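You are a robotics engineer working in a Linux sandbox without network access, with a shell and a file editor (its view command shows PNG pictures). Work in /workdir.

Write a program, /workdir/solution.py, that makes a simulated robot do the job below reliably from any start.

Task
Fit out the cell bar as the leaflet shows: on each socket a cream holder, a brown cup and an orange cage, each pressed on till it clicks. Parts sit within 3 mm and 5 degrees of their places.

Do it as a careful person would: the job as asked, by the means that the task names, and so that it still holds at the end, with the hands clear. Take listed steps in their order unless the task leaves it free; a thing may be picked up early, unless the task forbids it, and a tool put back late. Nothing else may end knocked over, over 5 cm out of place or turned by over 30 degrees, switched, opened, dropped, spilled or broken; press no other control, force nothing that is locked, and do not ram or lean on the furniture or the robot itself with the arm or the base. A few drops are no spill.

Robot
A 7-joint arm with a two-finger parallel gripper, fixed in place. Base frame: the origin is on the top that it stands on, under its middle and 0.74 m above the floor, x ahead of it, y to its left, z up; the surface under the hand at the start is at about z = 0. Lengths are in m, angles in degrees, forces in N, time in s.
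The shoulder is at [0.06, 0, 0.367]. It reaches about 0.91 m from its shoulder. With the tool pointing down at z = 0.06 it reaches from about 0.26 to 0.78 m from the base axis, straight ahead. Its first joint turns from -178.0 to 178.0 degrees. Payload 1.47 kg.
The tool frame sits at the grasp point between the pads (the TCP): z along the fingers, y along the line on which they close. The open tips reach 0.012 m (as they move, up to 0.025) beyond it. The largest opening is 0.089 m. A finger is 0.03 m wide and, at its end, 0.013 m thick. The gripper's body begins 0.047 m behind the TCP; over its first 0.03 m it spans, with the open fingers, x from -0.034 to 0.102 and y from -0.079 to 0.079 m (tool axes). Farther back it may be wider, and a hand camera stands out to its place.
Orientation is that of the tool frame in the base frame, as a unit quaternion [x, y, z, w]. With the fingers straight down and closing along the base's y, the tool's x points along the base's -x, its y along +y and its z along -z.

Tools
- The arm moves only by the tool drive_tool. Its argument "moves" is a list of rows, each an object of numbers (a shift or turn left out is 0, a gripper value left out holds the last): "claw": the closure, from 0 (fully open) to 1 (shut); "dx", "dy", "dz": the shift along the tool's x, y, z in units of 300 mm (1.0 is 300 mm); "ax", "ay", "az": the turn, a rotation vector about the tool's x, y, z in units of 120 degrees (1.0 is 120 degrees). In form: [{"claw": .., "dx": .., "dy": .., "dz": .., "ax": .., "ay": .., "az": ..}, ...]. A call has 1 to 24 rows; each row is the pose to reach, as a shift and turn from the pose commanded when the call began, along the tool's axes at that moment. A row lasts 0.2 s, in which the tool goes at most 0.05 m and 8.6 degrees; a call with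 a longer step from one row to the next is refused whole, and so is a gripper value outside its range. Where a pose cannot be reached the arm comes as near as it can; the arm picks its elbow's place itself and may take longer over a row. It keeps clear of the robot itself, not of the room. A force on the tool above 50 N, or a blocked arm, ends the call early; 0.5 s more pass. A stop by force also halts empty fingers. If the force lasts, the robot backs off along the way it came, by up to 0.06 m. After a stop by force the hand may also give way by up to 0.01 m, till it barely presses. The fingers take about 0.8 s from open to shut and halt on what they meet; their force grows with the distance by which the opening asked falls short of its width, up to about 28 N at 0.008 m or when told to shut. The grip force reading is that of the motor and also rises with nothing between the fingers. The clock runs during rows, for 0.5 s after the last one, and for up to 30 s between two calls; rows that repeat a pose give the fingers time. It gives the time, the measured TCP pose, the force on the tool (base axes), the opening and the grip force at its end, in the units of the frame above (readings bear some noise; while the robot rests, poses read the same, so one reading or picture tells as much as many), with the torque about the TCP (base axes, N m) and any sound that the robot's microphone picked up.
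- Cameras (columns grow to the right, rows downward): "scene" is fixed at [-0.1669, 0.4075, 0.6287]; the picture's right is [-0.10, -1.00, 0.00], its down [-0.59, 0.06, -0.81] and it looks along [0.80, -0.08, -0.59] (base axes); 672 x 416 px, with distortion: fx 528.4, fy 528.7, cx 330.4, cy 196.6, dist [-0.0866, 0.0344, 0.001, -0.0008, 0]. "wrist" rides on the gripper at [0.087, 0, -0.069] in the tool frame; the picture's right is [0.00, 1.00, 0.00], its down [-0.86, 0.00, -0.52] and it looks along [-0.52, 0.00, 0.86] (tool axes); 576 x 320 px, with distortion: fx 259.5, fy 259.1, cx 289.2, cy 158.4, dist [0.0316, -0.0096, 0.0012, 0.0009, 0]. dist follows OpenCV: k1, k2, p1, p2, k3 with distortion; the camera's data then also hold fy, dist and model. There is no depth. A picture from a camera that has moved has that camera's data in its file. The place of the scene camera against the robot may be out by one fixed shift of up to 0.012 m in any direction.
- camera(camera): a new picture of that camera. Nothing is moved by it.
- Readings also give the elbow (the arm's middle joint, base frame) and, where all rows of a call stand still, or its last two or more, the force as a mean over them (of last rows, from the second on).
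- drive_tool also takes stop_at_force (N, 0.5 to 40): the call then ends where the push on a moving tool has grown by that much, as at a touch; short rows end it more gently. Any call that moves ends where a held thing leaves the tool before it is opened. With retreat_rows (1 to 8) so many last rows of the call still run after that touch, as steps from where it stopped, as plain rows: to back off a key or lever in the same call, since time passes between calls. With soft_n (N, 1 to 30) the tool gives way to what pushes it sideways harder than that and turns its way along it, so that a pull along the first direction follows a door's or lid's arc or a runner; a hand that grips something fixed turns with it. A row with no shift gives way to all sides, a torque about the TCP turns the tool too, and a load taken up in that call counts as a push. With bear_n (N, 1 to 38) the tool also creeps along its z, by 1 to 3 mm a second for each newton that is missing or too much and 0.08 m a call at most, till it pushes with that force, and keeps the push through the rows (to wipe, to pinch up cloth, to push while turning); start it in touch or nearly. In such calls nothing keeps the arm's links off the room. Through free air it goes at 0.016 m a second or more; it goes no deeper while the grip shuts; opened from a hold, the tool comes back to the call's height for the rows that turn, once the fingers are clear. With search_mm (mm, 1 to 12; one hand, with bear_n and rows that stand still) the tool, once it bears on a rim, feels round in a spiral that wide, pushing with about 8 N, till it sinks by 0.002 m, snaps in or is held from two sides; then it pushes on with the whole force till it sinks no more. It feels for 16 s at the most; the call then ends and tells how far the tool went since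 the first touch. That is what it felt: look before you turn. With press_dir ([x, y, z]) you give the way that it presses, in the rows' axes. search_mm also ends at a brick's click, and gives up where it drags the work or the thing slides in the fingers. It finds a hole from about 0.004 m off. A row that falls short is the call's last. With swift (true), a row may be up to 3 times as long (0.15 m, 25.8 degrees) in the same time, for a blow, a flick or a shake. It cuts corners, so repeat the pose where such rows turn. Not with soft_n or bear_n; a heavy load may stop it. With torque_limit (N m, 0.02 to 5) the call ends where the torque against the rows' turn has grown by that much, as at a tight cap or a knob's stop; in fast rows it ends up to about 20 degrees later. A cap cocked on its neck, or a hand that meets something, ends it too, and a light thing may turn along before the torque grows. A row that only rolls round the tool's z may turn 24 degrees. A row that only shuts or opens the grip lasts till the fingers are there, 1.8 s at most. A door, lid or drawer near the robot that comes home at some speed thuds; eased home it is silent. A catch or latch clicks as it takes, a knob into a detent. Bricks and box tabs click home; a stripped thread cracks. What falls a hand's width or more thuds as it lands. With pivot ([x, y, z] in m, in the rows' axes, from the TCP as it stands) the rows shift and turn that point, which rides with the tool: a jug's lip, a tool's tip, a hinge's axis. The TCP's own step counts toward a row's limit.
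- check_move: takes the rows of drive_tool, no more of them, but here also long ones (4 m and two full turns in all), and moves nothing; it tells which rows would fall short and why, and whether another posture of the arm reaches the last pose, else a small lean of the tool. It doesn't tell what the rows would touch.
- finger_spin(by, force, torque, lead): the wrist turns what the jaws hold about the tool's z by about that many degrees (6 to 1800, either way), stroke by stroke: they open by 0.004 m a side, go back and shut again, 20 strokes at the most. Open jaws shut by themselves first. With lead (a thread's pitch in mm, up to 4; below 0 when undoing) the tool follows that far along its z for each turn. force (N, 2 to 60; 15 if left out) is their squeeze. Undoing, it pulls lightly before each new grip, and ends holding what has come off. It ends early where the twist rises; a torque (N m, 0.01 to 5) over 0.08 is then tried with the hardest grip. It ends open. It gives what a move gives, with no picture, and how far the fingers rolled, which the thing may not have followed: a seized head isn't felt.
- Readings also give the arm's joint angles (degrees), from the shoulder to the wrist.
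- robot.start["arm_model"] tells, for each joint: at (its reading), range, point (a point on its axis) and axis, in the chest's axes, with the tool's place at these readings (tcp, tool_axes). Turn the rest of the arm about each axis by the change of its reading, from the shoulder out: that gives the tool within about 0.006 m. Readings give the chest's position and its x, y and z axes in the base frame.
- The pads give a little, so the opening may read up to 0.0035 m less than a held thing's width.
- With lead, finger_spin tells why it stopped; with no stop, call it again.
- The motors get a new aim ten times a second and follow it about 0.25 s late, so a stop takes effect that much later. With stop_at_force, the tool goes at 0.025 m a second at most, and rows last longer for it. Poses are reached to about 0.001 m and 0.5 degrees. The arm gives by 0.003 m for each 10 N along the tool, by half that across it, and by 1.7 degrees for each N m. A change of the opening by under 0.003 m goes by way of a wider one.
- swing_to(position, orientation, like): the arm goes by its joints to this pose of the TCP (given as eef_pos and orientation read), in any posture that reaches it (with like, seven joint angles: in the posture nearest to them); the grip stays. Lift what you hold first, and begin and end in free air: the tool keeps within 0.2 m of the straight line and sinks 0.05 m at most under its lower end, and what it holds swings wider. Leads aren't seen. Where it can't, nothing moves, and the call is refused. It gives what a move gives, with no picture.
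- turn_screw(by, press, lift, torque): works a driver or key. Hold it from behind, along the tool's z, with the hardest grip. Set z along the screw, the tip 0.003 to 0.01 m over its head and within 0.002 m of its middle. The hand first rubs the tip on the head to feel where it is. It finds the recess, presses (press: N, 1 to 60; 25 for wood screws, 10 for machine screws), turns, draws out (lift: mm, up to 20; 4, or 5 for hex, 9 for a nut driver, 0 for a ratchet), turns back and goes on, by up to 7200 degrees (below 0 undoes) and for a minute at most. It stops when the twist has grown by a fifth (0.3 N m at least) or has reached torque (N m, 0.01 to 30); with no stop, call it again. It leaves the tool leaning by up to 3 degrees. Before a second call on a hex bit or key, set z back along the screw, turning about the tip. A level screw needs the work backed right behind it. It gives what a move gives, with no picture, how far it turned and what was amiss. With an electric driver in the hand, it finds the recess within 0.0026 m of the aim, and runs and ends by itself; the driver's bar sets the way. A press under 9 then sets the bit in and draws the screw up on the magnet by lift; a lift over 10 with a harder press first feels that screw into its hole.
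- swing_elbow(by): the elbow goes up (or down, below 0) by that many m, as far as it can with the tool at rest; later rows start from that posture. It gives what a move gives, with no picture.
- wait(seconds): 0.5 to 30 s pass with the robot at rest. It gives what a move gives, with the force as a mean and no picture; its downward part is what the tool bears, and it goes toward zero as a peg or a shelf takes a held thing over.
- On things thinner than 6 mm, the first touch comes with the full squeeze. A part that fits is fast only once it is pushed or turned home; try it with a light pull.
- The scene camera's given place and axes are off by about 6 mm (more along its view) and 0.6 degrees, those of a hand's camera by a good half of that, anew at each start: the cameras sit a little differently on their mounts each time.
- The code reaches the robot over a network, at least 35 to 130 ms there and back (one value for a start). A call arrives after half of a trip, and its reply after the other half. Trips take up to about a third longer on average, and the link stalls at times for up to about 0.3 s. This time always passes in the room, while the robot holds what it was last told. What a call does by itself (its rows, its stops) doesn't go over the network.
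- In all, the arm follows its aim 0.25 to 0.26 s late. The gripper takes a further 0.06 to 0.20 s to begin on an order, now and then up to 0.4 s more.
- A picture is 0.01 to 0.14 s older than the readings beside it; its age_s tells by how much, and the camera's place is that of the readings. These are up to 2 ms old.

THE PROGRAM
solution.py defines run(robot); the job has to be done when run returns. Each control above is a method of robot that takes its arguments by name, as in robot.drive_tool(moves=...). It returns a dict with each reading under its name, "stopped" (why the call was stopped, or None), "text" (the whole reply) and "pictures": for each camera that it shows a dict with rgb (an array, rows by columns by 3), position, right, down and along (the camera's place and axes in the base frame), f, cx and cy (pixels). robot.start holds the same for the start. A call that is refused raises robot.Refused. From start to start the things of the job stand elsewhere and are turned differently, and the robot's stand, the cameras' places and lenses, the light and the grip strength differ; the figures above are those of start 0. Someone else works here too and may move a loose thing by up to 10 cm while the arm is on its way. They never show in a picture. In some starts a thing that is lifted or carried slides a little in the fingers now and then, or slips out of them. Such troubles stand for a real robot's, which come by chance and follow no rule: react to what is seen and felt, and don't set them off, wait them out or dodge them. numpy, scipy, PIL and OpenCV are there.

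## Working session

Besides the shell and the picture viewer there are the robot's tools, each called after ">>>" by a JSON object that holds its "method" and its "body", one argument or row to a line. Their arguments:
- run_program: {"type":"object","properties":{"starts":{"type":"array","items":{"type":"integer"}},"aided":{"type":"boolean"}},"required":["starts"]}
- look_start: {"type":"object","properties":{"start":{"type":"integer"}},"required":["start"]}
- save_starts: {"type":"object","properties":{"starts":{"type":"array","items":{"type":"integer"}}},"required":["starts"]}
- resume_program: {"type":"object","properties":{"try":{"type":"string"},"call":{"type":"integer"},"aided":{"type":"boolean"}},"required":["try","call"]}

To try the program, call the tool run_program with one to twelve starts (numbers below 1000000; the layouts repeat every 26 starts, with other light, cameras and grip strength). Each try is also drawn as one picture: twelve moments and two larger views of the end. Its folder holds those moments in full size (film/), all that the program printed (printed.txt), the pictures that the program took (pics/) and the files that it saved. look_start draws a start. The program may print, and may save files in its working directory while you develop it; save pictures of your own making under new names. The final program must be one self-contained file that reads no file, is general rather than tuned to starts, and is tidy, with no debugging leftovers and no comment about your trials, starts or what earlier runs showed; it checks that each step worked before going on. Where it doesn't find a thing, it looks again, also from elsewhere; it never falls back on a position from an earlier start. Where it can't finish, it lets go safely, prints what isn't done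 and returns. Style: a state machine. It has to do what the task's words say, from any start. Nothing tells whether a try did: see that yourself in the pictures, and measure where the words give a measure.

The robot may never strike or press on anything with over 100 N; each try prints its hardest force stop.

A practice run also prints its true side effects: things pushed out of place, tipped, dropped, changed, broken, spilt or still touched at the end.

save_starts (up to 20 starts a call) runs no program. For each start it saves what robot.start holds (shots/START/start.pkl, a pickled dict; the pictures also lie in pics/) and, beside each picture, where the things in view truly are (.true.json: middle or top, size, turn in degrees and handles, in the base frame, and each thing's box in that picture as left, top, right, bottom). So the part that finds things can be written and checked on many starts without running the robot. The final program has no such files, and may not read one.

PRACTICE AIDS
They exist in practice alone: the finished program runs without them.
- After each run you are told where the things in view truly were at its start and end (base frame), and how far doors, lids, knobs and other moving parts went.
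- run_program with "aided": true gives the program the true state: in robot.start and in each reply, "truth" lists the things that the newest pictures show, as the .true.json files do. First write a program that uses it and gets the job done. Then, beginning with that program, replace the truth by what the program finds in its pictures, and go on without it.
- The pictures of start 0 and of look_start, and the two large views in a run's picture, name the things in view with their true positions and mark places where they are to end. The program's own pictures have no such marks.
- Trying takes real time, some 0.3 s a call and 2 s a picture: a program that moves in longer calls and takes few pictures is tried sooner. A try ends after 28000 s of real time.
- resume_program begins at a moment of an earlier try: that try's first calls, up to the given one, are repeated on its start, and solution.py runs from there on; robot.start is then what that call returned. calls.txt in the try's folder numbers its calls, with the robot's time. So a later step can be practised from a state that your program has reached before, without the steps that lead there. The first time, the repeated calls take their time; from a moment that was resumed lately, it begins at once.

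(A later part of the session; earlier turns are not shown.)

View /workdir/runs/037_start82/film.png

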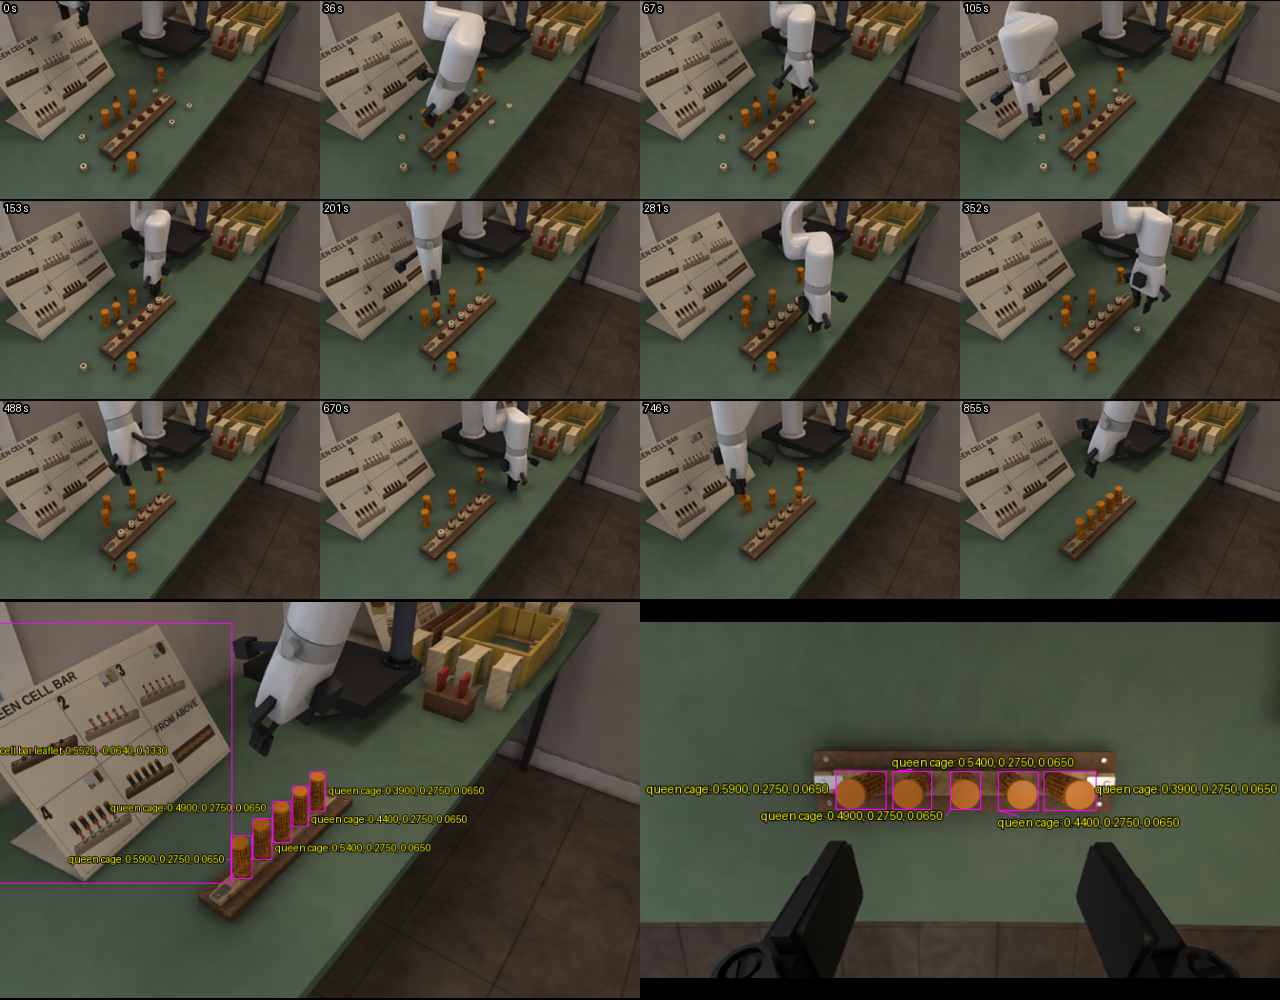

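```bash
cd /workdir && wc -l src/*.py && diff -r src src_v5 && echo same && cat src/10_head.py src/20_view.py src/30_arm.py
```

```text
  104 src/10_head.py
  197 src/20_view.py
   91 src/30_arm.py
  113 src/40_world.py
   92 src/45_edges.py
  216 src/46_find.py
  194 src/50_hand.py
  234 src/60_plan.py
  359 src/70_job.py
 1600 total
same
"""Fits out a queen cell bar: five holders, then five cups, then five cages.

Lengths are in metres and angles in degrees, in the robot's base frame.
"""
from dataclasses import dataclass, field
from enum import Enum, auto
from functools import partial
from itertools import chain, product

import cv2
import numpy as np
from scipy.optimize import least_squares
from scipy.spatial.transform import Rotation

UP = np.array([0.0, 0.0, 1.0])


class Trouble(Exception):
    """A step did not work out."""


@dataclass(frozen=True)
class Kind:
    """A sort of part: a body of revolution that stands on its foot."""
    name: str
    radius: float
    height: float
    rings: tuple      # (height, radius) of the circles that span its outline
    meets: float      # height of its foot where it first meets what it goes on
    seat: float       # height of its foot when it is home
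    grip: float       # height of the fingertips over its foot
    sway: float       # from this lean it still falls back onto its foot
    warmth: tuple     # red over blue at the place of its top on a socket: without it, and with it
    marks: tuple      # pairs of a brighter and a darker circle that tell its foot from its top


HOLDER = Kind("holder", 0.0094, 0.016, rings=((0, 0.0094), (0.016, 0.0094)), meets=0.043, seat=0.036, grip=0.004, sway=32,
              warmth=(0.45, 0.34), marks=(((0, 0.0066), (0, 0.0047)), ((0.016, 0.0047), (0.016, 0.0032))))
CUP = Kind("cup", 0.006, 0.015, rings=((0, 0.0032), (0.0055, 0.006), (0.015, 0.006)), meets=0.052, seat=0.0465, grip=0.0075,
           sway=20, warmth=(0.38, 0.6), marks=(((0.015, 0.0054), (0.015, 0.0035)),))
CAGE = Kind("cage", 0.0134, 0.068, rings=((0, 0.013), (0.068, 0.0134)), meets=0.0615, seat=0.0305, grip=0.044, sway=6,
            warmth=(0.72, 1.05),
            marks=(((0, 0.0122), (0, 0.008)), ((0.007, 0.0134), (0.013, 0.0134)), ((0.009, 0.0134), (0.015, 0.0134))))
KINDS = (HOLDER, CUP, CAGE)

SOCKETS = 0.05 * np.arange(-2, 3)            # their places along the bar
SOCKET_RINGS = ((0.028, 0.0135), (0.0305, 0.0135), (0.036, 0.010), (0.043, 0.005))
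BOARD = (0.17, 0.035, 0.016)                 # half length, half width, top
STRIP = (0.144, 0.014, 0.028)
CLAMPS = (0.166, 0.014, 0.034)
CLAMPED = 0.132                              # this far along the bar the clamps begin
LEAFLET = (0.21, 0.195, 0.265)               # half width, depth, top
LEAFLET_LEAN = np.radians(30)
LEAFLET_FACE = np.array([0, -np.cos(LEAFLET_LEAN), np.sin(LEAFLET_LEAN)])
PLATE = ((-0.14, -0.131, 0.07), (0.141, 0.215, 0.106))       # the plate that the robot stands on
POSTS = (((0, 0, 0), 0.112, 0.07), ((0.06, 0, 0.27), 0.052, 0.17), ((0.06, 0, 0.1), 0.065, 0.02),
         ((-0.10, 0.17, 0.5), 0.04, 0.4))    # middle, radius and half height of the round things by it
FENCE = (0.52, 0.3)                          # this far along the bar begin other people's things, at most so high
FULL_GAP = 0.089
EMPTY = 0.002                                # fingers that close this far hold nothing


def heading(angle):
    """The level unit vector at this angle from the base's x."""
    a = np.radians(angle)
    return np.stack([np.cos(a), np.sin(a), np.zeros_like(a)], -1)


def bearing(vector):
    return np.degrees(np.arctan2(vector[..., 1], vector[..., 0]))


def wrap(angle):
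    return (angle + 180) % 360 - 180


def unit(vectors):
    return vectors / (np.linalg.norm(vectors, axis=-1, keepdims=True) + 1e-12)


def at_height(point, z):
    return np.array([point[0], point[1], z], float)


def apart(a, b):
    """The level distance between two points."""
    return float(np.hypot(a[0] - b[0], a[1] - b[1]))


@dataclass
class Frame:
    """A place and a turn on the table."""
    origin: np.ndarray
    angle: float

    @property
    def axes(self):
        return np.array([heading(self.angle), heading(self.angle + 90), UP])

    def to_base(self, points):
        return np.asarray(points, float) @ self.axes + self.origin

    def to_local(self, points):
        return (np.asarray(points, float) - self.origin) @ self.axes.T


# ---------------------------------------------------------------- pictures

def ramp(values, zero, one):
    return np.clip((values - zero) / (one - zero), 0, 1)


class View:
    """A picture with its camera. Colours are log ratios against the green table."""

    def __init__(self, picture, mount=None):
        self.rgb = np.asarray(picture["rgb"], np.float32)
        self.focal = np.array([picture["f"], picture.get("fy", picture["f"])], float)
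        self.centre = np.array([picture["cx"], picture["cy"]], float)
        self.lens = np.array(picture.get("dist", np.zeros(5)), float)
        self.given_eye = np.array(picture["position"], float)
        u, _, vt = np.linalg.svd([picture["right"], picture["down"], picture["along"]])
        self.given_axes = u @ vt
        self.remount(np.zeros(6) if mount is None else mount)

        logs = np.log(cv2.GaussianBlur(self.rgb, (0, 0), 0.6) + 4)
        red, blue = logs[..., 0] - logs[..., 1], logs[..., 2] - logs[..., 1]
        green = (red + blue < -0.2) & (red < 0) & (blue < 0) & (self.rgb[..., 1] > 30)
        if green.sum() < 500:
            green[:] = True
        self.red = red - np.median(red[green])
        self.blue = blue - np.median(blue[green])
        self.light = logs[..., 1] - np.median(logs[..., 1][green])
        self.table = (self.red < 0.12) & (self.red + self.blue < 0.16) & (self.blue > -0.2)
        self.covered = np.zeros(self.rgb.shape[:2], np.uint8)
        self.bar = self.leaflet = None
        self.plain = self.table
        self.tints = {HOLDER: ramp(self.red, 0.08, 0.16) * ramp(self.red, 0.42, 0.34) * ramp(self.light, -1.3, -0.9),
                      CUP: ramp(self.red, 0.15, 0.4),
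                      CAGE: ramp(self.red, 0.25, 0.5) * ramp(self.blue, -0.1, -0.3)}

    def shape(self, points, margin):
        """The pixels that a convex thing fills."""
        mask = np.zeros_like(self.covered)
        points = points.reshape(-1, 3)
        points = points[(points - self.eye) @ self.axes[2] > 0.01]
        if len(points):
            hull = cv2.convexHull(self.project(points).round().astype(np.int32))
            cv2.polylines(cv2.fillConvexPoly(mask, hull, 1), [hull], True, 1, 2 * margin)
        return mask

    def cover(self, points, margin):
        """Marks the picture as hidden behind a convex thing."""
        self.covered |= self.shape(points, margin)

    def allow_for(self, bar, leaflet):
        """Takes the bar and the leaflet as further grounds: before them, colours have to be clearer to count."""
        self.bar, self.leaflet = bar, leaflet
        board = np.any([self.shape(bar.to_base(box_skin((-x, -y, 0), (x, y, top), 0.03)), 2) for x, y, top in (BOARD, CLAMPS)], axis=0)
        self.add_ground(board, ramp(self.red, 0.33, 0.29) * ramp(self.blue, 0.13, 0.08) * ramp(self.blue, -0.3, -0.2))
        if leaflet:
            x, y, z = box_skin((-LEAFLET[0], -0.01, 0), (LEAFLET[0], 0, LEAFLET[2]), 0.03).T
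            sheet = self.shape(leaflet.to_base(np.c_[x, y + z * np.tan(LEAFLET_LEAN), z]), 2) > 0
            white = self.blue[sheet & (self.paper() > 0.5)]
            if len(white):
                self.add_ground(sheet, ramp(self.blue - np.median(white), -0.015, -0.045))

    def add_ground(self, ground, cream):
        ruddy = ramp(self.red - 0.5 * self.blue, 0.6, 0.72)
        for kind, clear in ((HOLDER, cream), (CUP, ruddy), (CAGE, ruddy)):
            self.tints[kind] = self.tints[kind] * np.where(ground, clear, 1).astype(np.float32)
        self.plain = self.plain | ground

    def in_the_open(self):
        """The pixels that are neither hidden nor part of some large thing."""
        size = int(0.09 * self.focal[0] / self.eye[2])
        shown = self.covered == 0
        return shown & (cv2.blur((shown & ~self.plain).astype(np.float32), (size, size)) < 0.45)

    def hides(self, points):
        """Which of these points lie behind the bar or the leaflet."""
        hidden = np.zeros(points.shape[:-1], bool)
        if self.bar:
            local, eye = self.bar.to_local(points), self.bar.to_local(self.eye)
            for x, y, top in (BOARD, CLAMPS[:2] + STRIP[2:]):
                share = (top - local[..., 2:]) / np.maximum(eye[2] - local[..., 2:], 1e-3)
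                hidden |= (share[..., 0] > 0.01) & np.all(np.abs(local + share * (eye - local))[..., :2] < (x, y), axis=-1)
        if self.leaflet:
            local, eye = self.leaflet.to_local(points), self.leaflet.to_local(self.eye)
            share = local @ LEAFLET_FACE / ((local - eye) @ LEAFLET_FACE + 1e-9)
            x, _, z = np.moveaxis(local + share[..., None] * (eye - local), -1, 0)
            hidden |= (share > 0.04) & (share < 1) & (np.abs(x) < LEAFLET[0]) & (z < LEAFLET[2])
        return hidden

    def remount(self, mount):
        """Corrects the camera's pose by a shift and a turn along its own axes."""
        self.eye = self.given_eye + mount[:3] @ self.given_axes
        self.axes = Rotation.from_rotvec(mount[3:]).as_matrix() @ self.given_axes

    def project(self, points):
        local = (np.asarray(points) - self.eye) @ self.axes.T
        depth = np.maximum(local[..., 2], 1e-4)
        x, y = np.clip(local[..., 0] / depth, -1.7, 1.7), np.clip(local[..., 1] / depth, -1.7, 1.7)
        k1, k2, p1, p2, k3 = self.lens
        r2 = x * x + y * y
        gain = 1 + r2 * (k1 + r2 * (k2 + r2 * k3))
        bent = np.stack([x * gain + 2 * p1 * x * y + p2 * (r2 + 2 * x * x),
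                         y * gain + 2 * p2 * x * y + p1 * (r2 + 2 * y * y)], -1)
        return bent * self.focal + self.centre

    def onto_plane(self, pixels, z):
        """The points at height z that these pixels show."""
        matrix = np.array([[self.focal[0], 0, self.centre[0]], [0, self.focal[1], self.centre[1]], [0, 0, 1]])
        flat = cv2.undistortPoints(np.asarray(pixels, float).reshape(-1, 1, 2), matrix, self.lens)[:, 0]
        rays = np.c_[flat, np.ones(len(flat))] @ self.axes
        return self.eye + rays * ((z - self.eye[2]) / np.minimum(rays[:, 2], -1e-3))[:, None]

    def pick(self, image, pixels, order=cv2.INTER_LINEAR):
        """The image's values at these pixels; nan where they are hidden or outside."""
        grid = pixels.astype(np.float32).reshape(-1, pixels.shape[-2], 2)
        values = cv2.remap(np.asarray(image, np.float32), grid, None, order, borderMode=cv2.BORDER_REPLICATE)
        hidden = cv2.remap(self.covered, grid, None, cv2.INTER_NEAREST, borderValue=1)
        return np.where(hidden, np.nan, values).reshape(pixels.shape[:-1])

    def sample(self, image, points):
        return np.where(self.hides(points), np.nan, self.pick(image, self.project(points)))

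    def wood(self):
        return (self.red > 0.27) & (self.blue > -0.42)

    def paper(self):
        return ((self.red > 0.12) & (self.red < 0.36) & (np.abs(self.blue) < 0.13)) * ramp(self.light, -0.7, 0.1)


def plane_grid(frame, half_x, half_y, step, z):
    x = step * np.arange(-round(half_x / step), round(half_x / step) + 1)
    y = step * np.arange(-round(half_y / step), round(half_y / step) + 1)
    return frame.to_base(np.stack(np.broadcast_arrays(x[None, :], y[:, None], z), -1))


def best_fit(grid, patches, angles):
    """Lays a pattern on maps of a grid; gives the best (score, Frame).

    Each patch is (map, weight, rectangles), a rectangle being (x0, x1, y0, y1).
    """
    step = np.linalg.norm(grid[0, 1] - grid[0, 0])
    grid_angle = bearing(grid[0, 1] - grid[0, 0])
    reach = max(np.hypot(max(-r[0], r[1]), max(-r[2], r[3])) for _, _, rs in patches for r in rs)
    span = plane_grid(Frame(np.zeros(3), 0.0), reach, reach, step, 0.0)
    best = (-np.inf, None)
    for angle in angles:
        x, y, _ = np.moveaxis(Frame(np.zeros(3), angle - grid_angle).to_local(span), -1, 0)
        score = 0
        for values, weight, rectangles in patches:
            kernel = np.any([(x >= a) & (x <= b) & (y >= c) & (y <= d) for a, b, c, d in rectangles], axis=0)
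            score = score + weight * cv2.filter2D(np.nan_to_num(values).astype(np.float32), -1,
                                                  kernel / kernel.sum(), borderType=cv2.BORDER_CONSTANT)
        peak = np.unravel_index(np.argmax(score), score.shape)
        if score[peak] > best[0]:
            best = (float(score[peak]), Frame(at_height(grid[peak], 0), float(angle)))
    return best


def spot_bar(view):
    """The bar's rough place: a long brown board with table all round it."""
    grid = plane_grid(Frame(np.array([0.2, 0.0, 0.0]), 0.0), 0.7, 0.85, 0.005, BOARD[2])
    wood, table = view.sample(view.wood(), grid), view.sample(view.table, grid)
    length, width, _ = BOARD
    body = [(-length, length, -width, width)]
    around = [(-length, length, width + 0.02, width + 0.04), (-length, length, -width - 0.04, -width - 0.02)]
    ends = [(length + 0.005, length + 0.035, -width, width), (-length - 0.035, -length - 0.005, -width, width)]
    score, frame = best_fit(grid, [(wood, 0.55, body), (table, 0.3, around), (table, 0.15, ends)],
                            np.arange(0, 180, 3))
    return frame if score > 0.72 else None


def spot_leaflet(views, around, reach, angles):
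    """The leaflet's foot: a straight edge with table before it and paper behind (+y)."""
    grid = plane_grid(around, reach, reach, 0.005, 0.0)
    table = np.max([np.nan_to_num(v.sample(v.table, grid)) for v in views], axis=0)
    paper = np.max([np.nan_to_num(v.sample(v.paper(), grid)) for v in views], axis=0) * (1 - table)
    half = LEAFLET[0]
    sides = [(half, half + 0.04, 0, 0.025), (-half - 0.04, -half, 0, 0.025)]
    patches = [(paper, 0.55, [(-half, half, 0, 0.04)]), (table, 0.35, [(-half, half, -0.03, 0)]), (table, 0.1, sides)]
    _, frame = best_fit(grid, patches, angles)
    score, frame = best_fit(grid, patches, frame.angle + np.arange(-3, 4))
    return frame if score > 0.5 else None


def find_sockets(view, rough):
    """The bar's place to a few millimetres: five dark discs on a pale strip."""
    grid = plane_grid(rough, 0.23, 0.09, 0.002, STRIP[2])
    light = np.clip(view.sample(view.light, grid), -0.6, 0.4)
    table = view.sample(view.table, grid)
    discs = [(x - 0.01, x + 0.01, -0.01, 0.01) for x in SOCKETS]
    between = [(x + 0.017, x + 0.033, -0.012, 0.012) for x in np.r_[SOCKETS[0] - 0.05, SOCKETS]]
    flanks = [(-0.14, 0.14, 0.018, 0.028), (-0.14, 0.14, -0.028, -0.018)]
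    board = [(-BOARD[0], BOARD[0], -0.025, 0.025)]
    patches = [(light, 1, between), (light, -0.6, discs), (light, -0.4, flanks), (table, -1, board)]
    score, frame = best_fit(grid, patches, rough.angle + np.arange(-9, 9.1, 0.75))
    return frame if score > 0.3 else None


# ---------------------------------------------------------------- the arm's shape and reach

def tool_axes(yaw, tilt):
    """Fingers down, the camera towards `yaw`, leaning by `tilt` (above 0 the camera is on top)."""
    yaw, tilt = np.broadcast_arrays(np.asarray(yaw, float), np.radians(tilt))
    out, sin, cos = heading(yaw), np.sin(tilt)[..., None], np.cos(tilt)[..., None]
    return np.stack([out * cos + UP * sin, heading(yaw - 90), out * sin - UP * cos], -1)


def tip_reach(gap):
    """How far the fingertips stand beyond the TCP at this opening."""
    return np.sqrt(0.055 ** 2 - (gap / 2 - 0.009) ** 2) - 0.0305


def box_skin(low, high, step):
    ticks = [np.linspace(a, b, max(2, int(np.ceil((b - a) / step)) + 1)) for a, b in zip(low, high)]
    points = np.stack(np.meshgrid(*ticks, indexing="ij"), -1).reshape(-1, 3)
    return points[np.any(np.isclose(points, low) | np.isclose(points, high), axis=1)]


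def finger_points(gap):
    """Points on the two fingers, in the tool's frame."""
    return np.array([(x * wide, side * (gap / 2 + y * thick), tip_reach(gap) - back) for back, wide, thick in FINGER
                     for side in (-1, 1) for x in (-1, -0.5, 0, 0.5, 1) for y in (0, 0.5, 1)])


FINGER = ((0, 0.0155, 0.013), (0.008, 0.0155, 0.013), (0.018, 0.0155, 0.013), (0.028, 0.0155, 0.019),
          (0.038, 0.0155, 0.027), (0.046, 0.02, 0.038), (0.06, 0.02, 0.04))       # from the tip; half width; thickness
PALM = np.vstack([box_skin((-0.036, -0.055, -0.22), (0.036, 0.055, -0.047), 0.022),    # housing
                  box_skin((-0.012, -0.085, -0.10), (0.012, 0.085, -0.047), 0.018),    # knuckles
                  box_skin((-0.062, -0.02, -0.14), (-0.036, 0.02, -0.09), 0.02),       # box at the back
                  box_skin((0.068, -0.017, -0.105), (0.108, 0.017, -0.058), 0.014)])   # camera
BALLS = np.array([0.068, 0.068, 0.08, 0.05, 0.05, 0.05, 0.05, 0.05])                   # radii, from the wrist to the elbow


class Linkage:
    """The arm's joints, worked on many postures at once."""

    def __init__(self, start):
        model, chest = start["arm_model"], np.array(start["chest position"])
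        self.given = np.radians(model["at"])
        self.limits = np.radians(np.array(model["range"]) + [3, -3])
        self.points = np.array(model["point"]) + chest
        self.axes = np.array(model["axis"]) / np.linalg.norm(model["axis"], axis=1, keepdims=True)
        self.tcp = np.array(model["tcp"]) + chest
        self.tool = np.array(model["tool_axes"]).T
        self.shoulder = self.points[1]

    def forward(self, joints):
        """TCP, tool axes, joint points and joint axes for postures in radians."""
        turn, shift = np.tile(np.eye(3), (len(joints), 1, 1)), np.zeros((len(joints), 3))
        points, axes = [], []
        for point, axis, angle in zip(self.points, self.axes, (joints - self.given).T):
            points.append(turn @ point + shift)
            axes.append(turn @ axis)
            turn = turn @ Rotation.from_rotvec(angle[:, None] * axis).as_matrix()
            shift = points[-1] - turn @ point
        return turn @ self.tcp + shift, turn @ self.tool, np.stack(points, 1), np.stack(axes, 1)

    def solve(self, positions, axes, seeds=None):
        """Elbow-up postures for tool poses, and which poses are in reach."""
        if seeds is None:
            around = bearing(positions - 0.25 * axes[:, :, 2] - self.shoulder)
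            seeds = np.tile([0.0, 25, 0, 115, 0, 40, 0], (len(positions), 1))
            seeds[:, 0], seeds[:, 6] = around, wrap(around - bearing(axes[:, :, 1]) - 90)
            seeds = np.radians(seeds)
        joints = np.clip(seeds, *self.limits.T)
        straight = np.array([0, 0, 4e-5, 0, 2e-6, 0, 0])
        for count in range(30):
            tcp, tool, points, hinges = self.forward(joints)
            miss = np.c_[positions - tcp, 0.2 * Rotation.from_matrix(axes @ tool.transpose(0, 2, 1)).as_rotvec()]
            slopes = np.concatenate([np.cross(hinges, tcp[:, None] - points), 0.2 * hinges], axis=2)
            if count > 8:         # a joint that has run against its end stays there
                slopes[np.any(joints[..., None] == self.limits, axis=2)] = 0
            normal = slopes @ slopes.transpose(0, 2, 1) + np.diag(straight + 1e-4)
            step = np.linalg.solve(normal, slopes @ miss[..., None] - (straight * joints)[..., None])[..., 0]
            step /= np.maximum(1, np.abs(step).max(axis=1, keepdims=True) / 0.35)
            joints = np.clip(joints + step, *self.limits.T)
            if np.abs(step).max() < 1e-3:
                break
        span = np.linalg.norm(points[:, 5] - self.shoulder, axis=1)
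        return joints, (np.linalg.norm(miss, axis=1) < 0.001) & (span < 0.642) & (span > 0.145)

    def forearm(self, joints):
        """Centres of the balls that cover the wrist and the forearm."""
        _, tool, points, _ = self.forward(joints)
        wrist = points[:, 6:7] - np.array([[0.045], [0.095]]) * tool[:, None, :, 2]
        share = np.linspace(0, 1, 6)[:, None]
        return np.concatenate([wrist, points[:, 5:6] * (1 - share) + points[:, 3:4] * share], axis=1)
```

```bash
cd /workdir && cat src/40_world.py src/45_edges.py
```

```text
# ---------------------------------------------------------------- what stands on the table

@dataclass(eq=False)
class Part:
    """A loose part: the middle of its axis, and the way from its foot to its top."""
    kind: Kind
    centre: np.ndarray
    axis: np.ndarray = field(default_factory=UP.copy)
    doubtful: bool = True         # it has to be studied before it is taken
    studied: bool = False         # it has been looked at closely from all sides

    @property
    def upright(self):
        return self.axis[2] > 0.9

    @property
    def lying(self):
        return abs(self.axis[2]) < 0.5

    def outline(self, count=16, rings=None):
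        """Points round its rings, one row a ring."""
        across = unit(np.cross(self.axis, [0.6, 0.8, 0] if abs(self.axis[2]) > 0.7 else UP))
        ring = heading(np.arange(count) * 360 / count)[:, :2] @ [across, np.cross(self.axis, across)]
        return np.array([self.centre + (h - self.kind.height / 2) * self.axis + r * ring for h, r in rings or self.kind.rings])

    def flipped(self):
        return Part(self.kind, self.centre, -self.axis)

    def settled(self):
        """How it comes to rest when it is let go at the table."""
        if abs(self.axis[2]) > 0.8:
            return Part(self.kind, at_height(self.centre, self.kind.height / 2), UP * np.sign(self.axis[2]))
        return Part(self.kind, at_height(self.centre, self.kind.radius), unit(at_height(self.axis, 0)))


def rod_distance(points, centre, axis, radius, half_length):
    offset = points - centre
    along = offset @ axis
    across = np.sqrt(np.maximum(np.einsum("...i,...i", offset, offset) - along ** 2, 0))
    return np.maximum(across - radius, np.abs(along) - half_length)


def box_distance(points, low, high):
    outside = np.maximum(np.asarray(low) - points, points - np.asarray(high))
    return np.maximum(np.maximum(outside[..., 0], outside[..., 1]), outside[..., 2])


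class World:
    """The bar, the leaflet and the parts as last seen."""

    def __init__(self):
        self.bar = None
        self.leaflet = None
        self.leaflet_doubt = 0.03
        self.parts = []
        self.table = np.zeros((0, 3))         # places that are known to be on the table
        self.handled = set()                  # the kinds of which a part has been lost or put down
        self.fitted = [0] * len(SOCKETS)      # how many parts each socket carries

    def socket(self, index):
        return self.bar.to_base([SOCKETS[index], 0, 0])

    def along_bar(self):
        """The bearing of the bar's end that points away from the robot."""
        return self.bar.angle + 180 * (abs(wrap(self.bar.angle - bearing(self.bar.origin))) > 90)

    def fixed_distance(self, points):
        """From the robot's stand, its posts, the leaflet and the rest of the room."""
        gaps = [box_distance(points, *PLATE)] + [rod_distance(points, middle, UP, *size) for middle, *size in POSTS]
        if self.bar:
            gaps.append(np.maximum(FENCE[0] - np.abs(self.bar.to_local(points)[..., 0]), points[..., 2] - FENCE[1]))
        if self.leaflet:
            local = self.leaflet.to_local(points)
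            face, (x, y, z) = local @ LEAFLET_FACE, np.moveaxis(local, -1, 0)
            doubt = self.leaflet_doubt - 0.011 * ramp(z, 0.04, 0.02)       # fingertips may brush its foot
            gaps.append(np.max([face, np.abs(x) - LEAFLET[0] - 0.035, y - LEAFLET[1], z - LEAFLET[2]], axis=0) - doubt)
        return np.min(gaps, axis=0)

    def bar_distance(self, points):
        """From the board, the strip and its clamps."""
        local = self.bar.to_local(points)
        boxes = [box_distance(local, (-x, -y, -1), (x, y, top)) for x, y, top in (BOARD, STRIP)]
        return np.min(boxes + [box_distance(np.abs(local), (CLAMPED, -1, -1), CLAMPS)], axis=0)

    def stack(self, index):
        """The radius and the top of what stands on a socket."""
        kind = KINDS[self.fitted[index] - 1]
        if not self.fitted[index]:
            return 0.011, SOCKET_RINGS[-1][0]
        return max(kind.radius, 0.011), kind.seat + kind.height

    def floor(self, points):
        """The height of what parts at these points rest on; they may hang over its edge."""
        local = np.abs(self.bar.to_local(points))
        board, strip, clamps = (top * np.all(local[..., :2] - 0.005 < (x, y), axis=-1) for x, y, top in (BOARD, STRIP, CLAMPS))
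        return np.max([board, strip, clamps * (local[..., 0] > CLAMPED)], axis=0)

    def distance(self, points, skip=None, within=0.04):
        """From everything but the table, true up to `within`; `skip` is a part or a socket's index to leave out."""
        gaps = self.fixed_distance(points)
        low = points[..., 2] < CAGE.meets + CAGE.height + within
        points, near = points[low], gaps[low]
        rods = [(p.centre, p.axis, p.kind.radius, p.kind.height / 2) for p in self.parts if p is not skip]
        if self.bar:
            near = np.minimum(near, self.bar_distance(points))
            rods += [(self.socket(k), UP, *self.stack(k)) for k in range(len(SOCKETS)) if k != skip]
        for centre, axis, radius, half_length in rods if len(points) else ():
            if box_distance(at_height(centre, points[0, 2]), points.min(0), points.max(0)) < within + CAGE.height / 2:
                near = np.minimum(near, rod_distance(points, centre, axis, radius, half_length))
        gaps[low] = near
        return gaps


# ---------------------------------------------------------------- exact places from edges

@dataclass
class Edges:
    """Points on a thing, and the edge found for each in a picture."""
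    view: View
    points: np.ndarray
    pixels: np.ndarray
    normals: np.ndarray

    def misses(self, points):
        return np.sum((self.view.project(points) - self.pixels) * self.normals, axis=1)


def rim(view, points, count=48):
    """Evenly spread points on the outline of a convex thing, with their outward normals in the picture."""
    points = points.reshape(-1, 3)
    pixels = view.project(points)
    order = cv2.convexHull(pixels.astype(np.float32), returnPoints=False)[:, 0]
    order = np.r_[order, order[0]]
    way = np.r_[0, np.cumsum(np.linalg.norm(np.diff(pixels[order], axis=0), axis=1))]
    marks = np.linspace(0, way[-1], count, endpoint=False)
    spread = np.stack([np.interp(marks, way, column) for column in points[order].T], -1)
    pixels = view.project(spread)
    tangents = np.roll(pixels, -1, 0) - np.roll(pixels, 1, 0)
    normals = tangents[:, ::-1] * [1, -1] / (np.linalg.norm(tangents, axis=1, keepdims=True) + 1e-9)
    return spread, normals * np.sign(np.sum(normals * (pixels - pixels.mean(0))))


def trace(view, image, points, normals, reach, least_fall):
    """Looks along each normal, `reach` pixels either way, for where the image falls most steeply."""
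    offsets = np.arange(-reach - 0.5, reach + 0.51, 0.25)
    start = view.project(points)
    fall = -np.gradient(view.pick(image, start[:, None] + offsets[:, None] * normals[:, None], cv2.INTER_CUBIC), axis=1) * 4
    fall = cv2.GaussianBlur(fall, (5, 1), 1.2)
    seen = ~np.isnan(fall).any(axis=1) & ~view.hides(points)
    peak = np.argmax(np.nan_to_num(fall), axis=1)
    rows, peak_in = np.arange(len(peak)), np.clip(peak, 1, len(offsets) - 2)
    before, top, after = (fall[rows, peak_in + k] for k in (-1, 0, 1))
    good = seen & (peak == peak_in) & (top > least_fall)
    exact = offsets[peak_in] + 0.125 * (before - after) / np.minimum(before - 2 * top + after, -1e-9)
    return Edges(view, points[good], (start + exact[:, None] * normals)[good], normals[good])


def circle(centre, radius, count=48):
    return centre + radius * heading(np.arange(count) * 360 / count)


def socket_edges(view, bar, index, reach):
    """A bare socket's outline, where the pale strip lies behind it."""
    foot = bar.to_base([SOCKETS[index], 0, 0])
    points, normals = rim(view, np.array([circle(foot + z * UP, r) for z, r in SOCKET_RINGS]))
    behind = bar.to_local(view.onto_plane(view.project(points), STRIP[2]))
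    keep = (np.abs(behind[:, 1]) < 0.0115) & (points[:, 2] < 0.032)
    return trace(view, -np.exp(view.light), points[keep], normals[keep], reach, 0.08) if keep.any() else None


def part_edges(view, part, reach):
    """The edges that show a part best: a standing holder's bright top, else its coloured outline."""
    if part.kind is HOLDER and abs(part.axis[2]) > 0.9:
        top = circle(part.centre + UP * HOLDER.height / 2, HOLDER.radius)
        return trace(view, np.exp(view.light), *rim(view, top), reach, 0.06)
    return trace(view, np.minimum(view.red, 0.3 if part.kind is HOLDER else 0.9), *rim(view, part.outline(32)), reach, 0.025)


def lenient(misses, scale):
    """Shrinks the misses that are much larger than `scale`, so that false edges count for little."""
    return np.sign(misses) * scale * np.sqrt(np.log1p((misses / scale) ** 2))


def calibrate(views, bar, mount):
    """Finds the wrist camera's true mounting together with the bar's exact place, from the bare sockets."""
    for reach in (4, 2.5, 1.5):
        sockets = [e for v in views for k in range(len(SOCKETS)) if (e := socket_edges(v, bar, k, reach))]
        if sum(len(e.points) for e in sockets) < 60:
            raise Trouble("the sockets' edges do not show")

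        def misses(x, bar=bar, sockets=sockets, scale=0.15 * reach):
            for view in views:
                view.remount(x[:6])
            moved = Frame(bar.origin + at_height(x[6:8], 0), bar.angle + np.degrees(x[8]))
            out = [e.misses(moved.to_base(bar.to_local(e.points))) - x[9] for e in sockets]
            return np.r_[lenient(np.concatenate(out), scale), x[:6] / 0.01, x[9]]

        x = least_squares(misses, np.r_[mount, np.zeros(4)], x_scale=[1e-3] * 3 + [3e-3] * 3 + [1e-3, 1e-3, 1e-2, 1], max_nfev=25).x
        miss = np.median(np.abs(misses(x)))
        mount, bar = x[:6], Frame(bar.origin + at_height(x[6:8], 0), bar.angle + np.degrees(x[8]))
    if miss > 0.3 or np.linalg.norm(mount[:3]) > 0.025 or np.linalg.norm(mount[3:]) > np.radians(2.5):
        raise Trouble("the pictures of the sockets do not agree")
    return mount, bar
```

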